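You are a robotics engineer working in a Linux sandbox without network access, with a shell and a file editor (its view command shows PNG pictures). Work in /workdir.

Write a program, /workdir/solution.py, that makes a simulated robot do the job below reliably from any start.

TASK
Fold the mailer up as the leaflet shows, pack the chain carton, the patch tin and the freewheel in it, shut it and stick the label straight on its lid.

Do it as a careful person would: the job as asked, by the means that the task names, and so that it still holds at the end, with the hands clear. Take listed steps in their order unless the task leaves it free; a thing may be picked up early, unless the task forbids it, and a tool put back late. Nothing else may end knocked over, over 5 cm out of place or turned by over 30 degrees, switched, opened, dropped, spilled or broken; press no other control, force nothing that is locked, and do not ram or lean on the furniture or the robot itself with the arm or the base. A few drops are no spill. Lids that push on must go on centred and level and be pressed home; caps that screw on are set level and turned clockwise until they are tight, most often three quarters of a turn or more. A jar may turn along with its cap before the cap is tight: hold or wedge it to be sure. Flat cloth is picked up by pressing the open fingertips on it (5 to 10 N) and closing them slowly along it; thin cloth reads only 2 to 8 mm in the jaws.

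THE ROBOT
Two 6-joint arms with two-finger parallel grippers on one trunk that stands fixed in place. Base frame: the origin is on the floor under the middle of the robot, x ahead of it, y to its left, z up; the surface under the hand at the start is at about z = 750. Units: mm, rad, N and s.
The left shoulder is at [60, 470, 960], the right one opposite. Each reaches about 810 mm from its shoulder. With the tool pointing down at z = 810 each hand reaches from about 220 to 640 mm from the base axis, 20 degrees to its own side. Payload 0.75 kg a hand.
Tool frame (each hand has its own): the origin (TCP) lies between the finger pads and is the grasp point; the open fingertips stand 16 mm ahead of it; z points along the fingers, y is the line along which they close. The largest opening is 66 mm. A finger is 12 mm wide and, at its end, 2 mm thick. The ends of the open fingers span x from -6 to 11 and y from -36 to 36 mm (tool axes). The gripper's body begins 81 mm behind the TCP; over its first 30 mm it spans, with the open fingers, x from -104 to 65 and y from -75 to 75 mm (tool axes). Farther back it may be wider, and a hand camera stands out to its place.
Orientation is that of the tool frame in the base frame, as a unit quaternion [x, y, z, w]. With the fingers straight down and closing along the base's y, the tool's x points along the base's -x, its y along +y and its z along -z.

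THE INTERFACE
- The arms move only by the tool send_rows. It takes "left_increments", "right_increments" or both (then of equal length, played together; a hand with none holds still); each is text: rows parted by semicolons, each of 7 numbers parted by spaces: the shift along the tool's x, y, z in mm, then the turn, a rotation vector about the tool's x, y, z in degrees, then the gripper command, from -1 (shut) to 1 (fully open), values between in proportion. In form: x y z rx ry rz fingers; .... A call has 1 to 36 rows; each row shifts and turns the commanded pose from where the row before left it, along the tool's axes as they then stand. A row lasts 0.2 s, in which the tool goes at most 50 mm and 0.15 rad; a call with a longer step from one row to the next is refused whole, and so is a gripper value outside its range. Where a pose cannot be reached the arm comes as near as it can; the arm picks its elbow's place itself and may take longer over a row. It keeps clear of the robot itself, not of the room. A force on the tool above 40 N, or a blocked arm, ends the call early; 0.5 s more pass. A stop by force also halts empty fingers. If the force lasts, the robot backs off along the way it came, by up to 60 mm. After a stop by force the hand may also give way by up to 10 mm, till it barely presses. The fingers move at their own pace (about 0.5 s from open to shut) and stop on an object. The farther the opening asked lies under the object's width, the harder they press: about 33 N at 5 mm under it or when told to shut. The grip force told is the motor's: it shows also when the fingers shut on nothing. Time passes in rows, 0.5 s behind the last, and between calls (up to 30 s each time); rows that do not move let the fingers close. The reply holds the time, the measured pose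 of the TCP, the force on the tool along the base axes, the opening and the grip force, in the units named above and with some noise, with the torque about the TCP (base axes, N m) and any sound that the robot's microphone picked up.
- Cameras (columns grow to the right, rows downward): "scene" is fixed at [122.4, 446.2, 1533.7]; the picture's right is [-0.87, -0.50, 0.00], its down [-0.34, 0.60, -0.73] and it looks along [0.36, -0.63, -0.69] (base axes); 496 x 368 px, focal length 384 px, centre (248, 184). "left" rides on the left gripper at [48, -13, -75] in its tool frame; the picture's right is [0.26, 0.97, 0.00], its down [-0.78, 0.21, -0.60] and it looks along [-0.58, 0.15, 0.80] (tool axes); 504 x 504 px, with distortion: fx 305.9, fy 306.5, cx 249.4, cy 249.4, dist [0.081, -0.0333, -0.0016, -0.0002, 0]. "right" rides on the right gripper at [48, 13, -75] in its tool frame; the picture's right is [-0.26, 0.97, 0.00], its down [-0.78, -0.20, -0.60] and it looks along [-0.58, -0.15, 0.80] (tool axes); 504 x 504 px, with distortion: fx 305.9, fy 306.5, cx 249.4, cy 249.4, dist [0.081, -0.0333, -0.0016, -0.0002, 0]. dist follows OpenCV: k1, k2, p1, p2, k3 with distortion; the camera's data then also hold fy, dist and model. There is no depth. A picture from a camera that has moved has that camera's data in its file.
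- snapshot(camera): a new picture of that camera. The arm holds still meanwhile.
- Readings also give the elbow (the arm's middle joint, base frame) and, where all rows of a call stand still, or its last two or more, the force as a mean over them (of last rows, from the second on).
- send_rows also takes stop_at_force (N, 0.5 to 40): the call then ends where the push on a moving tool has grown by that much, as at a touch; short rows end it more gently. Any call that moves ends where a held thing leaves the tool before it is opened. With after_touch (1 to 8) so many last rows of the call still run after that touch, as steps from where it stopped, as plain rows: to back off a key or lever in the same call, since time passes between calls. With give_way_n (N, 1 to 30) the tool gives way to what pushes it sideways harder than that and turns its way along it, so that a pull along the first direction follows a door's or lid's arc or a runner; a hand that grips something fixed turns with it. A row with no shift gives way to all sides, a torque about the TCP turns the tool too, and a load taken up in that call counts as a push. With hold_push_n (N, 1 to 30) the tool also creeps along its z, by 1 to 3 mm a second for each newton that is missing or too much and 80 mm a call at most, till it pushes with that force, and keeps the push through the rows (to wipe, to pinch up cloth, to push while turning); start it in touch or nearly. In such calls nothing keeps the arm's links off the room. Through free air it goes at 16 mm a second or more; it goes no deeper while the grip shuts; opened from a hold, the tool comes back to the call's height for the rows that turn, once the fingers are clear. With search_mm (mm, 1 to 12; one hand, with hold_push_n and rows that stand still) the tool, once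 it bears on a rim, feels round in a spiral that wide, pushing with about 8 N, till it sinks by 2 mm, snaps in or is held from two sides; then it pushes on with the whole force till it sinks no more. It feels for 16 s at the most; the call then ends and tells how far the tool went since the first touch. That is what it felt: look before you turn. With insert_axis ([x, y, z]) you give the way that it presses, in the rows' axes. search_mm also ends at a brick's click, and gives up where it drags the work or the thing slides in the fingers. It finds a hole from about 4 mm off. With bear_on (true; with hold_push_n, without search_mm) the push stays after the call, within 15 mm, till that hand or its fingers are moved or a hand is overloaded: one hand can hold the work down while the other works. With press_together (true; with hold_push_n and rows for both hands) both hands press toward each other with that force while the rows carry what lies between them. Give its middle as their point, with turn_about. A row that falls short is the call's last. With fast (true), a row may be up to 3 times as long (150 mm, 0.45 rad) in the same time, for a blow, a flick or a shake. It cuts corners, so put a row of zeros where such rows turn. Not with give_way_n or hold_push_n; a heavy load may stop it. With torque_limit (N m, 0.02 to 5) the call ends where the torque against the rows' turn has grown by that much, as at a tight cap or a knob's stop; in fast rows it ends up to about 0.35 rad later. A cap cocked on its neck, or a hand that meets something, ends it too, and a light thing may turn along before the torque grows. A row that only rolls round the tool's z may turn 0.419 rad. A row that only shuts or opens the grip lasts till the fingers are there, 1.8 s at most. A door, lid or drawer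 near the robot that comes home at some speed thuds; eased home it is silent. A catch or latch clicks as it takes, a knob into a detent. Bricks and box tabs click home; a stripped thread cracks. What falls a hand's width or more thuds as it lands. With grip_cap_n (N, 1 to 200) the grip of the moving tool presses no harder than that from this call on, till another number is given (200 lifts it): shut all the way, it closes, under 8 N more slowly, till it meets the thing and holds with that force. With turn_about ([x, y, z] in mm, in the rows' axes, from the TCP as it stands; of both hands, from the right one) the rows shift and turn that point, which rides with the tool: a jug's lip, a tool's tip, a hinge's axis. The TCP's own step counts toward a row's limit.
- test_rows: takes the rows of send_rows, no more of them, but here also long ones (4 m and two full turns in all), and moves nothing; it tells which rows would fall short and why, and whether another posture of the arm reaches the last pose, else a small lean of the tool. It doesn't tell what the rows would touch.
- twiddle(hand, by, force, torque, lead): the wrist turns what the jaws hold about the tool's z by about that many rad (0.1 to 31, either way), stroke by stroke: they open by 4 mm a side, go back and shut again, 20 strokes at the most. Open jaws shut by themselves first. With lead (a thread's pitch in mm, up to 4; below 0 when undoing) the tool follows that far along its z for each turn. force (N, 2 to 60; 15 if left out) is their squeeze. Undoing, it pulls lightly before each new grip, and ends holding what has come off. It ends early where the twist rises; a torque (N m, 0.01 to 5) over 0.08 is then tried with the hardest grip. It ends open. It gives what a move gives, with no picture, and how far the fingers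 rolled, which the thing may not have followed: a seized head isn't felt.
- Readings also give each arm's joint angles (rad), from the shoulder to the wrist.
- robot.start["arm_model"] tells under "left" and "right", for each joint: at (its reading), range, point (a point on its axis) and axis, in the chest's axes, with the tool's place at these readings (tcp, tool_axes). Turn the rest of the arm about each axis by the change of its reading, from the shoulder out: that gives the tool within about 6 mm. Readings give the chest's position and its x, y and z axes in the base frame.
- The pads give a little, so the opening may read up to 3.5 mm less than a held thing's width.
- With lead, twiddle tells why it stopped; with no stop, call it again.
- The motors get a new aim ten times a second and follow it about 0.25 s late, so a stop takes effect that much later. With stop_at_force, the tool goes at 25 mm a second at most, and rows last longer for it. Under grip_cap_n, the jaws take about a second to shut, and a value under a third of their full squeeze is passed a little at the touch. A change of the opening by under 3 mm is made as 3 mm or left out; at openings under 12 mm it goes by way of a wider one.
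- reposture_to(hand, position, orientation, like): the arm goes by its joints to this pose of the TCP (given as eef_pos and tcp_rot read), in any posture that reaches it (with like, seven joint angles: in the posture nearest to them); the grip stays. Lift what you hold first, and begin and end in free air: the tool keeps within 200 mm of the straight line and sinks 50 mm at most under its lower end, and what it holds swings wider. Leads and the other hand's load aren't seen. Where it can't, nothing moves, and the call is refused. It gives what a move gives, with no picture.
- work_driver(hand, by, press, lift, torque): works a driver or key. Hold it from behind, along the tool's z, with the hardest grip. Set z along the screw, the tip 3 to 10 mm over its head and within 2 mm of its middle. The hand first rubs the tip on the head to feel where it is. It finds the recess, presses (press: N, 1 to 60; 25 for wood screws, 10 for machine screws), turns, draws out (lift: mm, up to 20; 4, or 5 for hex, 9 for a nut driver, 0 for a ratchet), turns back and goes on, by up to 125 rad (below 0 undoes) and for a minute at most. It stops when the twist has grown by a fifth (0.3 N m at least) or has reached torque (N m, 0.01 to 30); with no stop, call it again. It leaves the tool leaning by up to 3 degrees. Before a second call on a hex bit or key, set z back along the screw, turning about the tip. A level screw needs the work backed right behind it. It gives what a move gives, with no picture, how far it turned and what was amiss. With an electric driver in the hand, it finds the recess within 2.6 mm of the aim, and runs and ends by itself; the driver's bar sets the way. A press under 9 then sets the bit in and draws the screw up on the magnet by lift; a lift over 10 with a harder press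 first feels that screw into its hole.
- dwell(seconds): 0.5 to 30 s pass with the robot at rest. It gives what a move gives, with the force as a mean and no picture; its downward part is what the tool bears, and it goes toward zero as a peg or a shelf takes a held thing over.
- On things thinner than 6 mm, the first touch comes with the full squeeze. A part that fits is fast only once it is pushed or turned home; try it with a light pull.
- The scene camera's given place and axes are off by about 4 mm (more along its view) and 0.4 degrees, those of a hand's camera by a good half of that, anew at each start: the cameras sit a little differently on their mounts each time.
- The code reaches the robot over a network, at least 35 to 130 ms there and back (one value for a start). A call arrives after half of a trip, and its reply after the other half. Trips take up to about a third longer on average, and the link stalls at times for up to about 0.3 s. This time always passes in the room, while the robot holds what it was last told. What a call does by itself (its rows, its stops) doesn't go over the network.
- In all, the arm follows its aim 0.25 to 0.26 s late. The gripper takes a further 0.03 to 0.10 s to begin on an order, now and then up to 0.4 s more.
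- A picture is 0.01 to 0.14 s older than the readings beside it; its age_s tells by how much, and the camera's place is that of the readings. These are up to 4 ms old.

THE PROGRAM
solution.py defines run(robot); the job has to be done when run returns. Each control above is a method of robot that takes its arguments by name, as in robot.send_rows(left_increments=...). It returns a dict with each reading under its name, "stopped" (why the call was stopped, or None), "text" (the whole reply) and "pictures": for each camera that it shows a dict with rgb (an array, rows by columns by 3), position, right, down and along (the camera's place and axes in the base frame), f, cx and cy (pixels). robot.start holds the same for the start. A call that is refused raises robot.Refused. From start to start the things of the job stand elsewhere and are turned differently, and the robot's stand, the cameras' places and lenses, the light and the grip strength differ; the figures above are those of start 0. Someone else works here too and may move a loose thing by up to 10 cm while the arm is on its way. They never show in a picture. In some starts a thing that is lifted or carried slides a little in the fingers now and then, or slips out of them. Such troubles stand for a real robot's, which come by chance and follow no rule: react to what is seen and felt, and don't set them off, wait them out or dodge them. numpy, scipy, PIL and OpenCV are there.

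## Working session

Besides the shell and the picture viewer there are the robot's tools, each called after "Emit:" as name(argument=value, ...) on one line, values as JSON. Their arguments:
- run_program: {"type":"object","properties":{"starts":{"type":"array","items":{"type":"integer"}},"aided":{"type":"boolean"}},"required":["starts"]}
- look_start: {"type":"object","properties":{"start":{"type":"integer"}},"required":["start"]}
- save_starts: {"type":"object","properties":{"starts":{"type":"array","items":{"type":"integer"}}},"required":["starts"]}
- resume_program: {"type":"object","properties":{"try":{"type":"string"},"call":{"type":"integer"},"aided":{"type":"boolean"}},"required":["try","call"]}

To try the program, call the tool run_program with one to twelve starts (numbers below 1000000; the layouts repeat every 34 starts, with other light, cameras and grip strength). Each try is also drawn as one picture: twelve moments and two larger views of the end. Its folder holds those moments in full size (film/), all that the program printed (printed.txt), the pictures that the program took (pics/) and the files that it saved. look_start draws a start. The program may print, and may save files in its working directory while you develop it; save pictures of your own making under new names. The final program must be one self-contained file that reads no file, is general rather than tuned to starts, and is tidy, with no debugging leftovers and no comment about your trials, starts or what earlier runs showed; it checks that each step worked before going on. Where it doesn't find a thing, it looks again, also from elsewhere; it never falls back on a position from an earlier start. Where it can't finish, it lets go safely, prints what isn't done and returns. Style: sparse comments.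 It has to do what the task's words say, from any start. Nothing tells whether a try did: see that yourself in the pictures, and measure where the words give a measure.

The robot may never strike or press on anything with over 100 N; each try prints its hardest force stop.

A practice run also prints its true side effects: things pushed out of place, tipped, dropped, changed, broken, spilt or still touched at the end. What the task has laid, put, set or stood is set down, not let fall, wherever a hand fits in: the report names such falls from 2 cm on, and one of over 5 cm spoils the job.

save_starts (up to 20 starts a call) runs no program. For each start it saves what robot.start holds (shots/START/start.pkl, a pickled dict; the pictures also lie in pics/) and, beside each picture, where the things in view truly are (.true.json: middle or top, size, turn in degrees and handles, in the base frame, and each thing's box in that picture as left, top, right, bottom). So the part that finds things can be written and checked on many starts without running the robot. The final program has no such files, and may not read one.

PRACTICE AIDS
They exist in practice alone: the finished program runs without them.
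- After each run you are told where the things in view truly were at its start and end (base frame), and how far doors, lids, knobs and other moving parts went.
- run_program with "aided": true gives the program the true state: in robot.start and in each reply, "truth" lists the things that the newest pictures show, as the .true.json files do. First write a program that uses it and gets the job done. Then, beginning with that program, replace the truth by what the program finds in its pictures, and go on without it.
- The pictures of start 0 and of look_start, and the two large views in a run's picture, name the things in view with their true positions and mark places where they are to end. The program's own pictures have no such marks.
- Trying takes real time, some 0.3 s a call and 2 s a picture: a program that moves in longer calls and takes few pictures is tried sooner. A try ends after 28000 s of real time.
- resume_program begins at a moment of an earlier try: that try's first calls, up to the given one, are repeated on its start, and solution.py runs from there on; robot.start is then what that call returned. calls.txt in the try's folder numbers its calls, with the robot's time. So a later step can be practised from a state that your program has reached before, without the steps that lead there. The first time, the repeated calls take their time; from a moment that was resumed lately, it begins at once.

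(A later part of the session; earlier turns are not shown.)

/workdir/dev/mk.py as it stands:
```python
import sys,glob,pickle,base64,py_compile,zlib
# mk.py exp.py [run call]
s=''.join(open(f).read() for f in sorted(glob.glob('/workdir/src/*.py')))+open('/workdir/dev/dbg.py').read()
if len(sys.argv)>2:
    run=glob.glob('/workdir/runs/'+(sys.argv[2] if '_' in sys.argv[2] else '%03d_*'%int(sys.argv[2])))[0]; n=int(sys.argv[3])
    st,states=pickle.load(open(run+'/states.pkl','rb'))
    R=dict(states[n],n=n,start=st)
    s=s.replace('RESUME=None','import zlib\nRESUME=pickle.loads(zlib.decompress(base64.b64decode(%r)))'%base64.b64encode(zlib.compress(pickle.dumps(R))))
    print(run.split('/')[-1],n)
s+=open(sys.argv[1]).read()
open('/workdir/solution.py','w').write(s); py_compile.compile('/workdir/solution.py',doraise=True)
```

```bash
cd /workdir && ls && cat dev/e71.py && cat dev/final.py && wc -l src/*
```

```text
__pycache__
dev
pics
runs
shots
solution.py
src
src_096
src_114
src_122
src_123
src_125
src_132
start0
tmp
QUIET=()
_note=Dev.note
def note(b,tag,hands=None):
    robot=b.robot
    if tag in ('stop','eased','upright','curl','inside','squeezed','push'):
        b.look('scene'); a=b.arms[b.last]
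        builtins.print(robot.n,tag,'g%.0f z%.1f e%.1f F%.0f'%(b.reply['left_grasp_force'],a.pose[0][2]-750,a.pose[0][2]-a.aim[0][2],b.reply[b.last+'_force'][2]),re.sub(r' [LF]\w+| R[BF]E\w+|\[\d+ ','',robot.angles()),bw(robot),b.clicks)
    _note(b,tag,hands)
Dev.note=note

def bw(robot):
    T=robot.T; m=robot.place()
    for nm in ('mailer lid','mailer right lid wing','mailer left lid wing'):
        if nm in robot.fresh:
            p=m.local(vec(*T[nm]['centre'])); return 'B%.0f'%np.degrees(np.arctan2(p[2]-1.3,p[1]-56.5))
    return ''
@guarded
def run(b,robot,V):
    b.clicks=0; b.back_stop=STOP
    if MODE==0:
        b.press_back(); b.curl_side(1); b.ease_back(3); b.finish_curl(1); b.lock_side(1)
    else:
        b.do(1, [EASE, jaws(20)], rest=1); b.press_back(); b.ease_back(2); b.click_tabs(1)
STOP=np.array([352.38458702258873, 66.39274560060424, 788.0463197930552]),np.array([[0.8954351872484986, 0.01029898839895754, 0.44507275391244105], [0.015314271762745578, -0.9998532811192161, -0.00767393741926125], [0.44492841954366413, 0.013687478697557983, -0.895461531507234]])
MODE=0
import glob,re,py_compile
s=''.join(open(f).read() for f in sorted(glob.glob('/workdir/src/*.py')))
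s=s.replace('''

    def note(self, tag):
        pass
''','\n')
s=re.sub(r'(?m)^ *self\.note\(.*\)\n','',s)
s=s.replace("        self.score, self.views = score, len(views)\n","")
assert 'note' not in s
open('/workdir/solution.py','w').write(s); py_compile.compile('/workdir/solution.py',doraise=True); print(s.count('\n'),'lines')
   222 src/a_core.py
   122 src/b_flat.py
   261 src/c_bot.py
    92 src/d_box.py
   195 src/e_eye.py
   486 src/f_fold.py
   157 src/g_lid.py
   280 src/h_pack.py
   182 src/i_label.py
   217 src/j_job.py
  2214 total
```

```bash
cd /workdir && cat src/f_fold.py
```

```text
HAND = {-1: 'left', 1: 'right'}
FRONT, BACK = -1, 1
# Joint angles from which the hand cameras look at the table
PARK = .35, 0, 1.7, 0, 1.45, .35
STAND_BY, SECOND_VIEW = (.28, .24, 1.89, .67, 1.34, -1.15), (.59, -.12, 1.96, .72, 1.21, 0)
FIRST_VIEWS = {
    'left': ((.79, .12, 1.96, .93, 1.02, .01), (.78, .78, .78, .32, 1.78, -.96),
             (1.14, .32, 1.78, -1.17, .69, -.86), (1.14, .51, 1.28, .17, 1.23, 1.03)),
    'right': ((.03, -.11, 2.16, .83, 1.47, .01), (1.17, .47, 1.31, -.73, 1.7, -.91),
              (1.18, .59, .99, 0, 1.37, 1.77), (.05, 0, 2.17, 1.24, .71, 1.88))}
CLOSE_VIEWS = ((.15, .33, 2.05, 1.28, .89, 2.06), (.81, .79, .95, .11, 1.36, 2.78), (1.43, .33, 1.72, -.66, .69, 2.82),
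               (1.42, .43, 1.68, -.86, 1.61, -.43), (.55, .63, 1.69, 1.15, 1.1, -.43))


class Folder(Bot):
    """Strokes on the mailer. Side s is 1 for the right and -1 for the left; u counts outwards on that side."""

    def __init__(self, robot):
        super().__init__(robot)
        self.box, self.folds, self.back_stop = None, dict.fromkeys(PANELS, 0.0), None
        self.squeezed, self.rolled = {1: False, -1: False}, {1: False, -1: False}

    def at(self, s, u, v, z):
        return self.box((s * u, v, z))

    def towards(self, s, u, v, z):
        return self.box.R @ vec(s * u, v, z)

    def tool(self, s, out, back, roll):
        """Fingers down and closing along u, rolled about the vertical, the wrist leaning outwards and backwards."""
        return self.box.R @ expm(np.radians(vec(-back, s * out, 0))) @ rot(EZ, s * roll) @ frame(-EZ, -EX)

    def finger(self, s, u, v, z, R, opening, which=1):
        """The hand's pose that puts the tip of its outer (1) or inner (-1) finger at a point."""
        across = R[:, 1] * np.sign(R[:, 1] @ self.towards(s, which, 0, 0))
        return self.at(s, u, v, z) - across * opening / 2, R, opening

    def do(self, s, way, speed=5, rest=0, cap=None):
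        self.move(speed, rest=rest, options=cap and {'grip_cap_n': cap}, **{HAND[s]: way})

    def reach(self, s, pose, height, avoid=None):
        self.hop(height, avoid, **{HAND[s]: pose})

    def stand_by(self, *sides, height=150):
        self.hop(height, **{HAND[s]: (*self.arms[HAND[s]].true(vec(*STAND_BY))[:2], 66) for s in sides})

    def sense(self, *sides, height=150, loose=(), doubt=False, guesses=()):
        """Look where the mailer is and how far its loose parts stand up. The unexpected gets a look from elsewhere."""
        loose = [*loose] + [name for name, is_loose in (
            ('back', self.folds['back'] and not self.rolled[1]), ('lid', self.folds['back']),
            ('flap', self.folds['back'] and self.folds['lid'] < 80)) if is_loose]
        self.stand_by(*sides, height=height)
        views = [self.look(HAND[s]) for s in sides]
        place, folds, score = fit = track(views, self.box, self.folds, loose, 12)
        if doubt or score < .14 or any(abs(folds[name] - self.folds[name]) > 12 for name in loose):
            self.swing(**{HAND[s]: [SECOND_VIEW] for s in sides})
            views += [self.look(HAND[s]) for s in sides]
            self.swing(**{HAND[s]: [STAND_BY] for s in sides})
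            place, folds, score = fit = track(views, self.box, self.folds, loose, 12)
        fits = [fit, track(views, self.box, self.folds, loose, 114)] if score < .14 else [fit]
        fits += [track(views, self.box, {**self.folds, **guess}, (), 60) for guess in guesses]
        place, folds, score = max(fits, key=lambda fit: fit[2])
        self.score, self.views = score, len(views)
        if score < .09:
            raise Failed('the mailer is not to be seen')
        self.box, self.folds = place, folds
        return views

    def check(self, name, least, *sides, height=150, also=()):
        expected = self.folds
        for doubt in (False, True):
            self.folds = expected
            views = self.sense(*sides, height=height, loose=(name, *also), doubt=doubt)
            if self.folds[name] >= least:
                return views
        raise Failed('the %s has sprung back' % name)

    def advantage(self, views, folds):
        """How much better other folds fit the views than those that were found."""
        edges = [Edges(view) for view in views]
        return outline_score(edges, self.box, folds) - outline_score(edges, self.box, self.folds)

    def pinches(self, s):
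        return 1.2 < self.arms[HAND[s]].width < 14

    def check_pinch(self, s):
        if not self.pinches(s):
            raise Failed('the card is not between the fingers')

    def leaning(self, s, p):
        """Fingers pointing away from the shoulder as far as it takes to reach a point on the table."""
        out = (p - self.arms[HAND[s]].points[0]) * [1, 1, 0]
        tilt = np.interp(np.linalg.norm(out), (540, 620, 700, 750), (12, 28, 47, 58))
        return frame(unit(out) * sind(tilt) - EZ * cosd(tilt), np.cross(EZ, out))

    def from_shoulder(self, s, p):
        return np.linalg.norm(p[..., :2] - self.arms[HAND[s]].points[0, :2], axis=-1)

    def hold(self, s, u, v, lean, z=5, push=15):
        """Press the card to the table with the shut fingers."""
        p, arm = self.at(s, u, v, z), self.arms[HAND[s]]
        distance = np.linalg.norm(arm.aim[0] - p)
        if distance > 8 or not arm.push.any():
            height = 25 if distance < 90 else 150 if self.folds['right outer'] else 110
            self.reach(s, (p + 12 * EZ, self.tool(s, *lean), 0), height)
            self.do(s, [(p,), pushing(-push * EZ)], 8)

    def pry(self, s, u, v, radius, lift, roll, lean):
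        """Lift an edge off the table: the outer finger closes on it with a light, steady push and rises."""
        def pose(z, out=0):
            R = self.tool(s, 8.5 + lean * max(z, 0) / lift, 0, roll)
            return self.finger(s, u + out - radius + np.sqrt(radius ** 2 - z ** 2), v, z + level, R, 58)[:2]

        arm, inwards, level = self.arms[HAND[s]], self.towards(s, -1, 0, 0), 0
        self.do(s, [(*pose(8, 8), 58, 0 * EZ), pose(-1, 8), pushing(-4 * EZ)], 6)
        level = max(arm.pose[0][2] - arm.aim[0][2] - 3, 0)
        self.do(s, [(*pose(-1), 0, 4 * inwards - 3 * EZ)], 3, rest=4, cap=4)
        self.note('closed')
        self.do(s, [pushing(4 * inwards)] + [pose(z) for z in (0, 1, 2, 3, 4, 5.5, 7, 9, *range(11, lift + 1, 3))], 5)
        self.note('pried')

    def stand_up(self, s, u, v, radius, lift, roll, grip):
        """Stand a flat panel upright by its outer edge and pinch it."""
        def beside(z):
            return self.finger(s, u + 8, v, z, self.tool(s, 8.5, 0, roll), 58)

        self.reach(s, beside(12), 80)
        self.pry(s, u, v, radius, lift, roll, 0)
        for _ in range(3):
            self.do(s, [(*beside(lift - 3), 0 * EZ)], 8)
            self.pry(s, u, v, radius, lift, roll, 9)
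            p, R, _ = self.finger(s, u - .58 * radius, v, lift, self.tool(s, 16, 0, roll), 40)
            self.do(s, [(p, R, None, 0 * EZ), grip], 4, rest=4)
            self.note('stood')
            if self.arms[HAND[s]].width < 25:
                self.do(s, [jaws(9), PAUSE, jaws(0)], rest=4, cap=200)
                if self.arms[HAND[s]].width > 1.2:
                    return
            self.do(s, [(self.at(s, u - 25, v, 75), None, 58), beside(70)], 15)
        raise Failed('the card does not come up')

    def stand_ear(self, s, end, lean):
        R = self.tool(s, 0, lean, 180)
        grip = self.on_ear(s, end, 0, 90, R)
        ear = self.folds[HAND[s] + (' back ear' if end == BACK else ' front ear')]
        if ear < 55:
            return self.stand_up(s, 142.5, end * 84, 52, 23, 165, grip)
        p = self.on_ear(s, end, 0, ear, R)[0]
        self.reach(s, (p + 45 * EZ, R, 50), 90)
        self.do(s, [(p,), (*grip, 0)], 8, rest=4)
        self.check_pinch(s)

    def fold_back_ear(self, s):
        self.hold(-s, 0, 82, (30, 13, -115))
        self.stand_ear(s, BACK, 0)
        self.hold(-s, 47, 20, (32, -1, -119))
        tips = (93, 32, 2), (80, 30, 5), (66, 22, 8), (57, 14, 8), (54, 8, 8)
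        way = [self.finger(s, u, 84, z, self.tool(s, out, 0, 180), 36) for u, z, out in tips]
        self.do(s, way + [pushing(-6 * EZ)], 7)
        self.wait(6)
        self.note('pressed')
        self.do(s, [(*way[3], 0 * EZ), way[2], way[1], self.finger(s, 110, 84, 45, self.tool(s, 0, 0, 180), 66)], 15)
        self.folds[HAND[s] + ' back ear'] = 102
        self.check(HAND[s] + ' back ear', 82, 1, -1, height=100)

    def on_ear(self, s, end, wall, ear, R, r=26, l=41):
        """The hand's place for a pinch r from the wall's crease and l from the ear's."""
        n = l * sind(ear)
        v, z = 56.5 + r * cosd(wall) - n * sind(wall), 1.3 + r * sind(wall) + n * cosd(wall)
        return self.at(s, 90 + l * cosd(ear), end * v, z) + 5 * R[:, 2], R

    def raise_front(self):
        """Swing the front wall up by its pinched ear, pushing down past halfway, and open the ear again."""
        self.hold(1, 20, -76, (35, 12, -112))
        self.stand_ear(-1, FRONT, -20)
        self.hold(1, 30, -25, (35, 10, -125))
        way = []
        for wall in range(10, 91, 10):
            R = self.tool(-1, 0, np.interp(wall, (0, 45, 60, 90), (-20, 25, 25, 0)), 180)
            up = np.interp(wall, (10, 25, 40, 60, 90), (2, 1, -2, -8, -10))
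            inwards = np.interp(wall, (10, 40, 60, 90), (1, 4, 3, 0))
            way.append((*self.on_ear(-1, FRONT, wall, 90, R), 0, self.towards(-1, 0, inwards, up)))
        self.do(-1, way, 5)
        self.note('raise')
        self.do(-1, [(*self.on_ear(-1, FRONT, 90, ear, self.tool(-1, 0, 0, ear + 90)), 0, -9 * max(sind(ear), 0) * EZ)
                     for ear in range(75, -46, -15)], 8)
        self.wait(2)
        self.do(-1, [jaws(50)], rest=2)
        self.folds.update({'front': 50, 'left front ear': -8})
        self.check('front', 33, 1, -1, height=120, also=['left front ear'])

    def overfold_front(self):
        """Card springs back, so the wall is held well past upright for a while."""
        def pose(wall, off=0):
            if wall < 90:
                v, z = -63 * cosd(wall) - np.interp(wall, (55, 90), (20, 3)), 63 * sind(wall) - 26
            else:
                v, z = -43 * cosd(wall) - 3 * sind(wall), 1.3 + 43 * sind(wall) - 3 * cosd(wall)
            lean = (np.interp(wall, (60, 97), x) for x in ((23, 31), (19, 12), (5, -89)))
            return self.at(-1, -9, v - 56.5 - off, z), self.tool(-1, *lean), 0

        self.hold(1, 55, 26, (25, 0, -85))
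        start = np.clip(self.folds['front'], 48, 70)
        self.reach(-1, pose(start, 16), 100)
        angles = np.linspace(start, 156, 13)
        self.do(-1, [(*pose(a), self.towards(-1, 0, sind(a), cosd(a)) * a / 30) for a in angles], 6)
        self.wait(15)
        self.note('over')
        self.do(-1, [(*pose(a), 0 * EZ) for a in (139, 122, 105, 97)] + [(pose(70)[0],)], 10)
        self.folds.update({'front': 90, 'left front ear': -12, 'right front ear': -24})
        self.check('front', 80, 1, -1, height=120, also=['left front ear', 'right front ear'])

    def fold_front_ear(self, s):
        def pose(ear):
            return self.on_ear(s, FRONT, 89, ear, self.tool(s, 0, 0, max(ear, -12) - 90), 38, 38)

        name = HAND[s] + ' front ear'
        self.hold(-s, 66, 23, (31, 7, -82))
        poses = [pose(ear) for ear in np.linspace(self.folds[name], 163, 12)]
        self.reach(s, (*poses[0], 46), 90)
        self.do(s, [jaws(0)], rest=4)
        self.check_pinch(s)
        self.do(s, poses[1:], 8)
        self.wait(10)
        self.note('ear over')
        self.do(s, [pose(ear) for ear in (148, 133, 118, 104)] + [jaws(36)], 12, rest=1)
        self.folds[name] = 92
        self.check(name, 72, 1, -1, height=120, also=['front', HAND[-s] + ' front ear'])

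    def about_back(self, pose, angle):
        crease, Q = self.at(1, 0, 56.5, 1.3), rot(self.box.R[:, 0], angle)
        return crease + Q @ (pose[0] - crease), Q @ pose[1]

    def raise_back(self):
        """Turn the back wall up by its left ear, in several grips, as the wrist has room for 45 degrees at a time.
        The last grip keeps clear of the front ear."""
        wall = min(self.folds['back'], 85)
        for i, (ear, r, l) in enumerate(((76, 39, 39), (76, 37, 39), (88, 41, 32))[np.searchsorted((12, 22), wall):]):
            R = rot(self.towards(-1, 0, -1, 0), 90 - ear) @ self.tool(-1, 0, min(15 + wall, 60), 180)
            p, R = grip = self.about_back((self.on_ear(-1, BACK, 0, ear, R, r, l)[0], R), wall)
            p = p + self.towards(-1, -1, 0, 0) * l * sind(self.folds['left back ear'] - ear) / 2
            turn = min(47, 87 - wall)
            if not i:
                self.reach(-1, (p - 25 * R[:, 2], R, 44), 80 + wall)
            self.do(-1, [(p, R, 44, 0 * EZ), (*grip, 0)], 8, rest=4)
            self.note('pinched')
            self.check_pinch(-1)
            self.do(-1, [(*self.about_back(grip, a), 0, -3 * EZ) for a in np.linspace(0, turn, 7)[1:]], 5, rest=1)
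            self.note('turned')
            if ear < 80:
                self.wait(8)
                self.do(-1, [(*self.about_back(grip, 35), 0, 0 * EZ), jaws(44)], 8, rest=2)
                wall = self.folds['back'] = (wall + 34) / 2
                self.folds['left back ear'] = 84
                self.note('free')
        R = self.about_back(grip, min(turn, np.interp(self.box.origin[0], (315, 340), (34, 47))))[1]
        self.back_stop = self.about_back(grip, 92 - wall)[0], R
        self.press_back()

    def press_back(self):
        """Press the back wall on to its stop, just past upright. A light grip lets the ear turn between the fingers."""
        self.do(-1, [PAUSE, PAUSE, (*self.back_stop, None, -20 * EZ)], 4, rest=3, cap=16)
        self.do(-1, [PAUSE], cap=200)
        self.note('stop')

    def ease_back(self, angle):
        """Let the back wall off its stop. An arm that sags has to be sent higher."""
        arm = self.arms['left']
        seated = arm.pose
        p, R = self.about_back(seated, -angle)
        for lift in (0, 3, 6, 9):
            self.do(-1, [(p + lift * EZ, R, None, -8 * EZ)], rest=2)
            self.note('eased')
            if arm.pose[0][2] - seated[0][2] > angle / 5:
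                break
        self.folds['back'] = 92 - angle

    def lift_side(self, s):
        """Kink a side so that its edge stays off the table, then get a finger under it and swing it up."""
        def tip(angle, r, out, back=0):
            return self.finger(s, 93.3 + r * cosd(angle), -15, r * sind(angle), self.tool(s, out, back, 0), 58)

        outer, top, inner = (HAND[s] + ' ' + name for name in ('outer', 'top', 'inner'))
        if self.rolled[-s]:
            self.steady_by_side(-s)
        else:
            self.hold(-s, 66, 23, (31, 7, -82))
        self.reach(s, tip(5, 139, 8.5), 80 + 2 * self.folds[outer])
        if self.folds[outer] + self.folds[inner] < 9:
            self.pry(s, 224.3, -15, 66, 44, 0, 0)
            self.do(s, [(*tip(17, 136, 10), 0 * EZ)], 7, cap=200)
        self.do(s, [tip(6, 138, 24), tip(1.2, 134, 30)], 7)
        self.note('side')
        swing = (1.2, 125, 30), (4, 122, 30), (11, 121, 30), (25, 121, 32), (45, 121, 32), (60, 119, 32)
        self.do(s, [tip(*x) for x in swing], 5)
        self.note('swung')
        way = [tip(*x) for x in ((47, 92, 32, -5), (38, 70, 32, -5), (40, 57, 32, -8),
                                (60, 58, 30, -12), (80, 58, 22, -21), (99, 58, 16, -24))]
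        self.do(s, way, 5)
        self.note('side')
        self.wait(4)
        self.do(s, way[-2:-4:-1] + [tip(48, 85, 32, -5), tip(42, 145, 34), (self.at(s, 195, -20, 150), None, 66)], 12)
        self.folds.update({outer: 48, top: 3, inner: 5})
        views = self.check(outer, 26, *[s] if self.rolled[-s] else [s, -s])
        flat = {**self.folds, outer: 0, top: 0, inner: 0}
        if self.advantage(views, flat) > 0:
            self.folds = flat
            raise Failed('the side still lies flat')

    def inner_finger(self, s, tips):
        return [self.finger(s, u, -2, z, self.tool(s, out, -12, 180), w, -1) for u, z, out, w in tips]

    def upright_side(self, s):
        tips = (218, 50), (193, 70), (166, 93), (138, 106), (112, 104), (99, 90)
        way = self.inner_finger(s, [(u, z, 10, 56) for u, z in tips])
        self.reach(s, way[0], 150)
        self.do(s, way[1:], 7)
        self.note('upright')

    def push_side(self, s, *steps):
        """Steps of the inner fingertip: (u, z, push inwards, push downwards)."""
        poses = self.inner_finger(s, [(u, z, 12, 56) for u, z, _, _ in steps])
        self.do(s, [(*pose, self.towards(s, -step[2], 0, -step[3])) for pose, step in zip(poses, steps)], 3)
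        self.note('curl')

    def curl_side(self, s):
        """Bend the wall's top over by a level push. Dragged downwards, the weaker crease beyond would give instead."""
        self.do(s, self.inner_finger(s, [(109, 90, 12, 56), (107, 85, 12, 56)]), 4, rest=1)
        self.push_side(s, (92, 84, 7, 0), (86, 83, 10, 0), (81, 80, 10, 1), (77, 74, 7, 4))

    def finish_curl(self, s):
        """A finger that lags is stuck on the unbent wall, and goes again a little further in."""
        arm = self.arms[HAND[s]]
        inside, beside = self.inner_finger(s, [(68, 52, 10, 56), (90, 74, 12, 56)])
        for _ in range(3):
            self.push_side(s, (72, 67, 7, 5), (69, 59, 5, 6))
            if arm.pose[0][2] - arm.aim[0][2] < 8:
                self.do(s, [(*inside, self.towards(s, -2, 0, -4))], 4, rest=1)
                self.note('inside')
                if np.linalg.norm(arm.pose[0] - arm.aim[0]) < 10:
                    return
            self.do(s, [(*beside, 0 * EZ)], 5)
            self.box = Place(*self.at(s, -3, 0, 0)[:2], self.box.xyt[2])
            self.curl_side(s)
        raise Failed('the top of the side does not bend')

    def regain_side(self, s):
        """A rolled wall that was let go springs half open: push it upright and bring the inner finger down on it."""
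        tips = ((150, 44, 22, 64), (134, 40, 22, 62), (120, 46, 22, 54), (106, 51, 22, 48), (94, 52, 20, 42),
                (94, 52, 8, 40), (95, 42, 4, 40))
        way = [self.finger(s, u, -2, z, self.tool(s, out, -12, 170), w) for u, z, out, w in tips]
        self.reach(s, way[0], 150)
        self.do(s, way[1:], 4)
        self.note('regained')

    def roll_side(self, s):
        way = self.inner_finger(s, [(63, 40, 6, 54), (62, 28, 3, 50), (66, 18, 0, 40)])
        self.do(s, [(*way[0], 0 * EZ)], 4)
        self.wait(6)
        self.note('curl')
        self.do(s, way[1:], 6)
        squeeze = (84, 17, 30), (85, 18, 22), (87, 19, 14)
        self.do(s, [(self.at(s, u, -4, z), None, w) for u, z, w in squeeze], 1.2, rest=2)
        self.squeezed[s] = True
        for name, angle in ('outer', 90), ('top', 72), ('inner', 108), ('front ear', 90), ('back ear', 90):
            self.folds[HAND[s] + ' ' + name] = angle
        self.note('squeezed')

    def pinch_foot(self, s, z):
        """The inner wall's tabs slide along the floor only while the fingers don't bear down on it."""
        arm = self.arms[HAND[s]]
        slack = max(arm.width - 12, 0)
        self.do(s, [(self.at(s, 88 - slack / 2, -4, z + 6), None, 24 + slack, 0 * EZ), PAUSE,
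                    (self.at(s, 88 - slack / 2, -4, z),), (self.at(s, 88, -4, z), None, 0)], rest=5, cap=200)
        self.note('low')
        for lift in (3, 6, 9):
            if arm.width > 12:
                self.do(s, [(self.at(s, 88, -4, z + lift),)], rest=2)
                self.note('low')

    def click_tabs(self, s):
        """Pinch the rolled wall's foot over the slots, stroke it down with a light grip, and press it home."""
        for grip in (15, 20, 12, 17):
            self.pinch_foot(s, 14)
            self.pinch_foot(s, 10)
            if not self.pinches(s):
                return self.do(s, [jaws(50), PAUSE, (self.at(s, 80, -4, 100),)], 12)
            self.do(s, [jaws(15), PAUSE, (self.at(s, 88, -4, 36),)], rest=1)
            self.do(s, [jaws(0)], rest=7, cap=grip)
            with suppress(Failed):
                self.do(s, [(self.at(s, 88, -4, 18), None, None, -20 * EZ)], 2, rest=1)
            self.note('push')
            if self.locked(s):
                break
            if s == 1:
                # The ear of a back wall that has sunk stands in the way
                self.do(s, [EASE, jaws(20)], rest=1)
                self.press_back()
                self.ease_back(2)
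        self.do(s, [EASE, jaws(24), PAUSE, (self.at(s, 89, -4, 80),), jaws(0), PAUSE, PAUSE], 12, cap=200)
        self.do(s, [(self.at(s, 88, -4, 68),)], 4)
        with suppress(Failed):
            self.do(s, [pushing(-31 * EZ)], rest=3)
        self.note('push')
        self.do(s, [EASE, (self.at(s, 89, -4, 80),), jaws(24), PAUSE], 12)

    def lock_side(self, s):
        for _ in range(3):
            if self.squeezed[s]:
                self.regain_side(s)
            self.roll_side(s)
            self.click_tabs(s)
            if self.locked(s):
                return
        raise Failed('the tabs do not click')

    def locked(self, s):
        """Two clicks tell that both tabs of a side are home."""
        if self.clicks > 1:
            self.rolled[s] = True
            h = HAND[s]
            self.folds.update({'front': 90, 'back': 90, h + ' outer': 90, h + ' top': 86, h + ' inner': 94})
        return self.rolled[s]

    def hold_side(self, s, height=150, push=8):
        self.reach(s, (self.at(s, 90, -30, 80), self.tool(s, 0, -15, 180), 30), height)
        self.do(s, [(self.at(s, 90, -20, 38),), jaws(0), PAUSE, PAUSE, PAUSE, pushing(-push * EZ)], 12)
        self.check_pinch(s)

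    def steady_by_side(self, s):
        if self.arms[HAND[s]].opening:
            self.hold_side(s)
            self.sense(-s)

    def free_side(self, s):
        self.do(s, [EASE, jaws(30), PAUSE, (self.at(s, 90, -32, 85),)], 12)

    def roll_right_side(self):
        """The back wall has to be held up till the rolled side locks its ear."""
        if self.locked(1):
            return
        held = self.folds['back'] < 50
        if held:
            self.hold(1, 45, 4, (15, -15, 177))
        self.raise_back()
        self.ease_back(5)
        if held:
            self.do(1, [EASE, (self.at(1, 52, 3, 50),), (self.at(1, 100, -16, 135),)], 15)
        before = self.box
        self.check('back', 65, 1, also=['right outer'])
        # The pinched ear keeps the mailer from sliding sideways
        self.box = Place(*before(before.local(self.box.origin) * EY)[:2], self.box.xyt[2])
        if self.squeezed[1]:
            self.press_back()
            self.ease_back(2)
        else:
            self.upright_side(1)
            self.press_back()
            self.curl_side(1)
            self.ease_back(3)
            self.finish_curl(1)
        self.lock_side(1)
        self.hold_side(1, 80)
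        self.do(-1, [EASE, jaws(30)], rest=3)
        p, R = self.arms['left'].aim
        self.do(-1, [(p - 50 * R[:, 2],), (self.at(-1, 130, -25, 100),)], 15)
        self.sense(-1)

    def roll_left_side(self):
        if self.locked(-1):
            return
        self.steady_by_side(1)
        if not self.squeezed[-1]:
            self.upright_side(-1)
            self.curl_side(-1)
            self.finish_curl(-1)
        self.lock_side(-1)
        self.sense(-1)

    def wait(self, seconds):
        self.update(self.robot.dwell(seconds=seconds))

    def note(self, tag):
        pass
```

```bash
cd /workdir && sed -i 's/^MODE=0/MODE=1/' dev/e71.py && python dev/mk.py dev/e71.py 132_start269 262 && sed -n 255,266p runs/132_start269/calls.txt
```

```text
132_start269 262
255 741.6 s dwell
256 743.1 s send_rows
257 745.5 s send_rows
258 748.2 s send_rows
259 751.0 s send_rows
260 754.8 s send_rows
261 757.6 s send_rows
262 760.3 s send_rows
263 764.7 s send_rows
264 767.6 s send_rows
265 770.9 s send_rows
266 773.5 s send_rows
```

Emit:
resume_program(try="132_start269", call=262, aided=true)

```text
start 269: the program ran to its end; ended at 872 s after 59 calls; force stops 0; side effects: spares box left back ear is still touched; spares box right inner is still touched; picture: runs/134_start269/film.png
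truly, at the start (base frame, mm): mailer middle [253.0, -145.0, 751.0], turned -99.0 degrees; chain carton middle [482.0, 60.0, 759.0], turned 132.0 degrees; mailer inside top [257.0, -145.0, 753.0], turned -99.0 degrees; patch tin middle [522.0, 202.0, 758.0], turned -163.0 degrees; freewheel middle [278.0, 139.0, 758.0], turned 103.0 degrees; label middle [443.0, -397.0, 825.0], turned -94.0 degrees; mailer left inner wall middle [284.0, 47.0, 751.0], turned to 0.0 degrees (shut 90.0, open 0.0); mailer left wall top middle [279.0, 13.0, 751.0], turned to 0.0 degrees (shut 90.0, open 0.0); mailer left back ear middle [357.0, -45.0, 751.0], turned to 0.0 degrees (shut 90.0, open 0.0); mailer left outer wall middle [273.0, -21.0, 751.0], turned to -0.0 degrees (shut 90.0, open 0.0); mailer left lid wing middle [442.0, -69.0, 751.0], turned to 0.0 degrees (shut 90.0, open 0.0); mailer left front ear middle [186.0, -17.0, 751.0], turned to -0.0 degrees (shut 90.0, open 0.0); mailer back wall middle [340.0, -159.0, 751.0], turned to -0.0 degrees (shut 90.0, open 0.0); mailer right back ear middle [320.0, -272.0, 751.0], turned to 0.0 degrees (shut 90.0, open 0.0); mailer lid middle [425.0, -173.0, 751.0], turned to -0.0 degrees (shut 90.0, open 0.0); mailer right lid wing middle [409.0, -277.0, 751.0], turned to 0.0 degrees (shut 90.0, open 0.0)
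truly, at the end (base frame, mm): mailer middle [343.0, -25.0, 751.0], turned -80.0 degrees; chain carton middle [491.0, 293.0, 759.0], turned 180.0 degrees; mailer inside top [347.0, -24.0, 753.0], turned -80.0 degrees; patch tin middle [522.0, 202.0, 758.0], turned -163.0 degrees; freewheel middle [605.0, 282.0, 758.0], turned 144.0 degrees; label middle [443.0, -397.0, 825.0], turned -94.0 degrees; mailer left back ear middle [358.0, 72.0, 782.0], turned to 81.9 degrees (shut 90.0, open 0.0); mailer right inner wall middle [360.0, -122.0, 817.0], turned to 74.6 degrees (shut 90.0, open 0.0); mailer left front ear middle [293.0, 58.0, 784.0], turned to 89.1 degrees (shut 90.0, open 0.0); mailer left outer wall middle [321.0, 98.0, 752.0], turned to 0.8 degrees (shut 90.0, open 0.0); mailer right front ear middle [324.0, -119.0, 784.0], turned to 91.1 degrees (shut 90.0, open 0.0); mailer right wall top middle [366.0, -152.0, 807.0], turned to 37.8 degrees (shut 90.0, open 0.0); mailer left wall top middle [315.0, 132.0, 752.0], turned to -0.1 degrees (shut 90.0, open 0.0); mailer left lid wing middle [381.0, 88.0, 870.0], turned to 0.2 degrees (shut 90.0, open 0.0); mailer right lid wing middle [419.0, -119.0, 870.0], turned to -1.4 degrees (shut 90.0, open 0.0); mailer front wall middle [284.0, -36.0, 783.0], turned to 83.7 degrees (shut 90.0, open 0.0)
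truly, parts that move: mailer left inner wall turns from 90 (shut) to 0 (open) degrees: 0 at the start, 0 to 0 on the way, 0 at the end; mailer left wall top turns from 90 (shut) to 0 (open) degrees: 0 at the start, -0.1 to 0 on the way, -0.1 at the end; mailer left back ear turns from 90 (shut) to 0 (open) degrees: 0 at the start, 0 to 89.7 on the way, 81.9 at the end; mailer left outer wall turns from 90 (shut) to 0 (open) degrees: -0 at the start, -0 to 1.4 on the way, 0.8 at the end; mailer left lid wing turns from 90 (shut) to 0 (open) degrees: 0 at the start, 0 to 0.3 on the way, 0.2 at the end; mailer left front ear turns from 90 (shut) to 0 (open) degrees: -0 at the start, -0 to 89.5 on the way, 89.1 at the end; mailer back wall turns from 90 (shut) to 0 (open) degrees: -0 at the start, -0 to 91.4 on the way, 89.5 at the end; mailer right back ear turns from 90 (shut) to 0 (open) degrees: 0 at the start, 0 to 101.6 on the way, 89.5 at the end
266 stop g33 z33.7 e-4.4 F22 -28 751 y-83 t0] BW91 RIW111 ROW90 RWT60 B91 0
268 eased g33 z34.2 e-0.7 F8 -28 751 y-83 t0] BW90 RIW111 ROW90 RWT59 B91 0
274 push g33 z23.4 e5.4 F26 -25 751 y-83 t0] BW91 RIW113 ROW90 RWT67 B91 0
278 stop g33 z33.4 e-4.7 F10 -25 751 y-83 t0] BW91 RIW111 ROW90 RWT65 B92 0
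280 eased g33 z34.4 e-0.1 F9 -25 751 y-83 t0] BW90 RIW111 ROW90 RWT64 B90 0
286 push g33 z25.7 e7.7 F30 -24 751 y-82 t0] BW90 RIW111 ROW90 RWT69 B90 0
290 stop g33 z33.1 e-5.0 F8 -25 751 y-82 t0] BW91 RIW109 ROW90 RWT65 B91 0
292 eased g33 z34.2 e0.1 F4 -25 751 y-82 t0] BW89 RIW109 ROW90 RWT64 B90 0
298 push g33 z18.5 e0.5 F20 -23 751 y-81 t0] BW89 RIW114 ROW90 RWT66 B89 0
302 stop g33 z32.9 e-5.2 F5 -25 751 y-81 t0] BW91 RIW110 ROW90 RWT63 B92 0
304 eased g33 z33.8 e-0.0 F8 -26 751 y-80 t0] BW89 RIW110 ROW90 RWT62 B89 0
310 push g33 z21.7 e3.7 F25 -22 751 y-80 t0] BW90 RIW116 ROW90 RWT64 B90 0
314 stop g33 z32.5 e-5.6 F6 -25 751 y-80 t0] BW91 RIW110 ROW90 RWT62 B92 0
316 eased g33 z33.3 e-0.1 F11 -25 751 y-80 t0] BW89 RIW110 ROW90 RWT62 B90 0
320 push g33 z69.4 e1.4 F28 -25 751 y-80 t0] RIW82 ROW53 RWT37 B89 0
END 321 872.0 [343 -25 751 y-80 t0] FW84 LBE82 LFE89 RIW75 ROW55 RWT38
```

```bash
cd /workdir && ls runs/134_start269/pics | head -50; cat dev/snap.py; grep -n "push\|low\|squeezed\|stop\|eased" runs/132_start269/notes.txt | head -60; cat runs/133_start269/printed.txt | head -30
```

```text
316_scene.json
316_scene.png
318_scene.json
318_scene.png
324_scene.json
324_scene.png
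328_scene.json
328_scene.png
330_scene.json
330_scene.png
336_scene.json
336_scene.png
340_scene.json
340_scene.png
342_scene.json
342_scene.png
348_scene.json
348_scene.png
352_scene.json
352_scene.png
354_scene.json
354_scene.png
360_scene.json
360_scene.png
364_scene.json
364_scene.png
366_scene.json
366_scene.png
370_scene.json
370_scene.png
# snap.py scale run:call ... : snapshots (the first at or after that call) side by side
import sys,glob,pickle,cv2,numpy as np
k=float(sys.argv[1]); ims=[]; C={}
for a in sys.argv[2:]:
    r,c=a.split(':')[:2]; r=glob.glob('/workdir/runs/'+r)[0]
    if r not in C: C[r]=pickle.load(open(r+'/log.pkl','rb'))
    n,_,kw,rep=next(x for x in C[r] if x[0]>=int(c) and x[1]=='snapshot'); im=rep['pictures'][kw['camera']]['rgb'][...,::-1]
    im=np.pad(im,((0,504-im.shape[0]),(0,504-im.shape[1]),(0,0))); im=(255*(im/255.)**.75).astype(np.uint8); ims.append(im); print(n,kw['camera'],end='; ')
c=min(len(ims),3 if len(ims)!=4 else 2)
while len(ims)%c: ims.append(ims[0]*0)
im=np.vstack([np.hstack(ims[i:i+c]) for i in range(0,len(ims),c)])
cv2.imwrite('/workdir/tmp/m.png',cv2.resize(im,None,fx=k,fy=k,interpolation=cv2.INTER_CUBIC if k>1 else cv2.INTER_AREA))
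57:237 stop l [-91.7  29.   39.7] e[-0.8  2.   1.6] F[3 5 3] w2 [328 -26 751 y-88 t0] BW83 FW89 LBE87 LFE90 RBE102 RFE89 ROW48 
58:238 eased l [-92.8  30.9  42. ] e[-1.  -1.6  0.1] F[ 1 -1 -3] w2 [327 -25 751 y-87 t0] BW78 FW89 LBE87 LFE90 RBE102 RFE89 ROW48 
61:248 stop l [-92.7  28.4  39.9] e[-2.  -1.4  1.8] F[ 3  0 20] w2 [324 -23 752 y-87 t0] LBE89 LFE90 RFE89 RIW14 ROW85 RWT4 
63:251 eased l [-94.7  27.8  40.3] e[-1.9 -1.7 -0.1] F[-2 -2 -2] w2 [322 -21 751 y-88 t0] LBE90 LFE90 RBE102 RFE100 RIW23 ROW91 RWT51 
67:257 squeezed r [86.8 -1.5 18.2] e[-0.2  2.5 -0.8] F[-10   6  -5] w14 [321 -25 754 y-88 t0] LBE88 LFE89 RBE90 RFE90 RIW108 ROW90 RWT67 
69:258 low r [87.6 -0.9 12.7] e[-0.4  3.1 -1.3] F[-6  4  1] w8 [323 -23 753 y-88 t1] LBE88 LFE89 RBE90 RFE90 RIW114 ROW90 RWT66 
71:259 low r [89.4 -2.2  8. ] e[ 1.4  1.8 -2. ] F[ 0 -1  4] w8 [324 -25 753 y-87 t1] LBE87 LFE89 RBE90 RFE90 RIW117 ROW90 RWT63 
73:262 push r [88.6 -2.6 24.7] e[0.6 1.4 6.7] F[ 2 -3 30] w8 [329 -23 753 y-86 t1] LBE87 LFE89 RBE90 RFE90 RIW118 ROW90 RWT62 
75:263 low r [90.8 -2.2 12.2] e[ 2.7  1.8 -1.8] F[-1 -1  6] w9 [332 -25 753 y-84 t1] LBE85 LFE89 RBE90 RFE90 RIW119 ROW90 RWT60 
77:264 low r [91.3 -2.2 10.2] e[3.3 1.9 0.2] F[ 0 -2 10] w9 [333 -25 753 y-83 t1] LBE85 LFE89 RBE90 RFE90 RIW120 ROW90 RWT60 
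79:267 push r [91.3 -4.4 19.8] e[ 3.3 -0.4  1.8] F[ 2 -2 28] w9 [332 -25 754 y-84 t2] LBE85 LFE89 RBE90 RFE90 RIW118 ROW90 RWT62 
81:268 low r [92.  -3.9 10.4] e[ 4.   0.1 -3.6] F[ 3 -3  6] w9 [335 -25 754 y-83 t1] LBE84 LFE89 RBE90 RFE90 RIW120 ROW90 RWT60 
83:269 low r [92.3 -1.8  9.5] e[ 4.3  2.2 -0.5] F[ 2 -3  8] w9 [337 -25 754 y-82 t1] LBE84 LFE89 RBE90 RFE90 RIW120 ROW90 RWT60 
85:272 push r [92.7 -5.4 15.7] e[ 4.6 -1.3 -2.3] F[-1 -2 26] w9 [335 -26 754 y-83 t2] LBE84 LFE89 RBE90 RFE90 RIW117 ROW90 RWT62 
87:273 low r [93.5 -2.9 14.4] e[5.5 1.1 0.4] F[ 2 -1  9] w10 [340 -25 754 y-81 t1] LBE83 LFE89 RBE90 RFE90 RIW120 ROW90 RWT60 
89:274 low r [93.9 -0.6 10.4] e[5.9 3.5 0.4] F[ 3 -1 13] w10 [341 -26 754 y-80 t1] LBE83 LFE89 RBE90 RFE90 RIW120 ROW90 RWT60 
91:277 push r [93.5 -7.4 13.5] e[ 5.5 -3.4 -4.5] F[-1  0 22] w10 [336 -26 754 y-82 t2] LBE83 LFE89 RBE90 RFE90 RIW118 ROW90 RWT62 
93:280 push r [88.4  0.7 71.3] e[0.4 4.7 3.3] F[-4  6 26] w0 [334 -29 754 y-82 t2] LBE83 LFE89 RBE94 RFE89 RIW78 ROW52 RWT39 
97:!! 286 roll_right_side (): stopped in row 4 (right hand): the force on the tool passed its limit at 40 N (the readings are from after the stop); the commanded pose is now the measured one
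98:Trying again: stopped in row 4 (right hand): the force on the tool passed its limit at 40 N (the readings are from after the stop); the commanded pose is now the measured one.
99:297 == t858 v4 s0.15 err [-8.5 -5.1  0.8] RB-11 RO+38 RT+40 RI+36 | [314 -24 786 y-75 t37] LBE88 LFE89 RBE102 RFE91 RIW71 ROW51 RWT32 stops so far: 1, the hardest at 40 N
100:305 == t907 v2 s0.14 err [-3.5 -3.6 -0.8] F+8 RT+40 RI+36 | [304 -29 751 y-75 t0] BW37 FW82 LBE88 LFE89 RIW71 RWT32 stops so far: 1, the hardest at 40 N
101:321 == t954 v2 s0.15 err [-2.7  3.2 -0.2] RF+13 RB-11 RO+9 RT+40 RI+39 | [320 -46 752 y-84 t0] RBE102 RFE76 RIW69 ROW39 RWT31 stops so far: 1, the hardest at 40 N
102:321 centred r [216.2   6.3 160.3] e[ 0.7 -0.9  2.3] F[ 0 -2  3] w66 [320 -46 752 y-84 t0] RBE102 RFE76 RIW69 ROW39 RWT31 stops so far: 1, the hardest at 40 N
103:341 == t1001 v4 s0.15 err [-2.7  5.2 -0.9] RF+13 RB-11 RO+9 RT+40 RI+38 | [328 -48 752 y-86 t0] RBE102 RFE76 RIW70 ROW40 RWT32 stops so far: 1, the hardest at 40 N
104:341 centred r [213.8  10.1 157.6] e[-0.6  0.5 -0.4] F[ 1 -6  0] w66 [328 -48 752 y-86 t0] RBE102 RFE76 RIW70 ROW40 RWT32 stops so far: 1, the hardest at 40 N
105:345 pinched l [-88.6  68.5  48.9] e[ 2.4 -1.1  2.5] F[-9 -7  1] w2 [329 -47 751 y-86 t0] BW38 FW82 LBE86 RBE102 RFE76 RIW80 ROW38 RWT36 stops so far: 1, the hardest at 40 N
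106:346 turned l [-89.4  28.1  41.7] e[ 1.6 -4.3  0.1] F[ 4 -1  8] w2 [327 -46 751 y-85 t0] BW84 FW82 LBE85 LFE89 RBE102 RFE76 RIW80 ROW38 stops so far: 1, the hardest at 40 N
107:347 stop l [-91.   23.8  38.1] e[-0.  -2.6  0.7] F[3 3 5] w2 [327 -46 751 y-85 t0] BW89 FW82 LBE82 LFE89 RBE102 RFE76 ROW38 stops so far: 1, the hardest at 40 N
108:348 eased l [-91.1  26.3  40.4] e[-0.1 -0.8 -0.4] F[ 1  1 -3] w2 [327 -46 751 y-85 t0] BW84 FW82 LBE83 LFE89 RBE102 RFE76 RIW80 ROW38 stops so far: 1, the hardest at 40 N
109:355 == t1041 v2 s0.15 err [-1.7  3.2  0.8] F+8 | [329 -45 753 y-84 t1] BW82 FW82 LBE84 LFE89 stops so far: 1, the hardest at 40 N
110:357 eased l [-96.3  27.6  38.4] e[-4.  -1.1 -0.3] F[3 0 1] w2 [333 -41 752 y-81 t0] BW87 FW82 LBE81 LFE89 stops so far: 1, the hardest at 40 N
111:359 regained r [73.3  1.6 55.4] e[-2.   0.4 11.3] F[ 14 -13  17] w61 [335 -26 752 y-84 t0] LBE88 LFE89 RBE102 RFE91 RIW109 ROW68 RWT6 stops so far: 1, the hardest at 40 N
112:361 curl r [83.8  4.7 54.2] e[-6.   6.4 17. ] F[-5  4  9] w60 [334 -34 751 y-81 t0] LBE84 LFE89 RBE102 RFE85 RIW112 ROW65 RWT4 stops so far: 1, the hardest at 40 N
113:!! 362 roll_right_side (): stopped in row 4 (right hand): the force on the tool passed its limit at 40 N (the readings are from after the stop); the commanded pose is now the measured one
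114:Trying again: stopped in row 4 (right hand): the force on the tool passed its limit at 40 N (the readings are from after the stop); the commanded pose is now the measured one.
115:373 == t1087 v4 s0.13 err [-10.2  -4.7   0.8] F+6 RB-11 RO-16 RT+55 RI+36 | [320 -36 787 y-71 t39] FW85 LBE84 RBE102 RFE91 RIW71 ROW51 RWT17 stops so far: 2, the hardest at 40 N
116:381 == t1136 v2 s0.20 err [ 1.3 -1.7  0.1] F+6 RT+55 RI+36 | [308 -43 752 y-70 t0] BW39 FW85 LBE84 LFE88 RIW71 RWT17 stops so far: 2, the hardest at 40 N
117:!! 385 roll_right_side (): a hand is stopped short of its aim
118:Trying again: a hand is stopped short of its aim.
119:396 == t1178 v4 s0.21 err [-0.7 -0.7 -0.4] RB-11 RO-5 RT+55 RI+36 | [301 -35 752 y-69 t0] LBE84 RBE101 RFE91 RIW71 ROW50 RWT17 stops so far: 2, the hardest at 40 N
121:!! 407 roll_right_side (): a hand is stopped short of its aim
122:FAILED 407 a hand is stopped short of its aim ['fold', 'work', 'centre']
250 stop g33 z33.2 e-4.9 F17 -23 752 y-87 t0] BW92 RIW15 RLW-3 ROW84 RWT4 B91 0
253 curl g33 z69.4 e1.2 F8 -22 751 y-88 t0] BW92 RIW27 RLW-4 ROW91 RWT46 B89 0
255 eased g33 z34.3 e-0.6 F8 -21 751 y-88 t0] BW90 RIW24 ROW91 RWT51 B89 0
257 curl g33 z53.2 e-0.0 F5 -21 751 y-88 t0] BW90 RIW23 ROW91 RWT94 B89 0
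259 inside g32 z48.0 e0.8 F6 -21 751 y-88 t0] BW90 RIW30 ROW90 RWT99 B89 0
262 curl g33 z38.8 e1.6 F3 -21 751 y-88 t0] BW90 RIW42 ROW90 RWT99 B89 0
265 squeezed g33 z21.7 e0.0 F0 -23 751 y-88 t0] BW90 RIW104 ROW90 RWT71 B90 0
271 push g33 z28.4 e10.4 F31 -22 751 y-88 t0] BW90 RIW100 ROW90 RWT80 B90 2
275 push g33 z67.9 e-0.1 F26 -23 752 y-88 t0] BW90 RIW97 ROW90 RWT82 B89 2
END 276 777.0 [324 -23 751 y-88 t0] BW90 LBE89 RBE90 RIW97 ROW90 RWT82
```

```bash
cd /workdir && python - <<'E'
import cv2,numpy as np
ims=[]
for n in (318,324,330,354):
    im=cv2.imread(f'runs/134_start269/pics/{n}_scene.png'); ims.append(cv2.resize(im[110:260,130:330],None,fx=3,fy=3,interpolation=cv2.INTER_CUBIC))
cv2.imwrite('tmp/m.png',np.vstack([np.hstack(ims[:2]),np.hstack(ims[2:])]))
E
```

```text
(no output)
```

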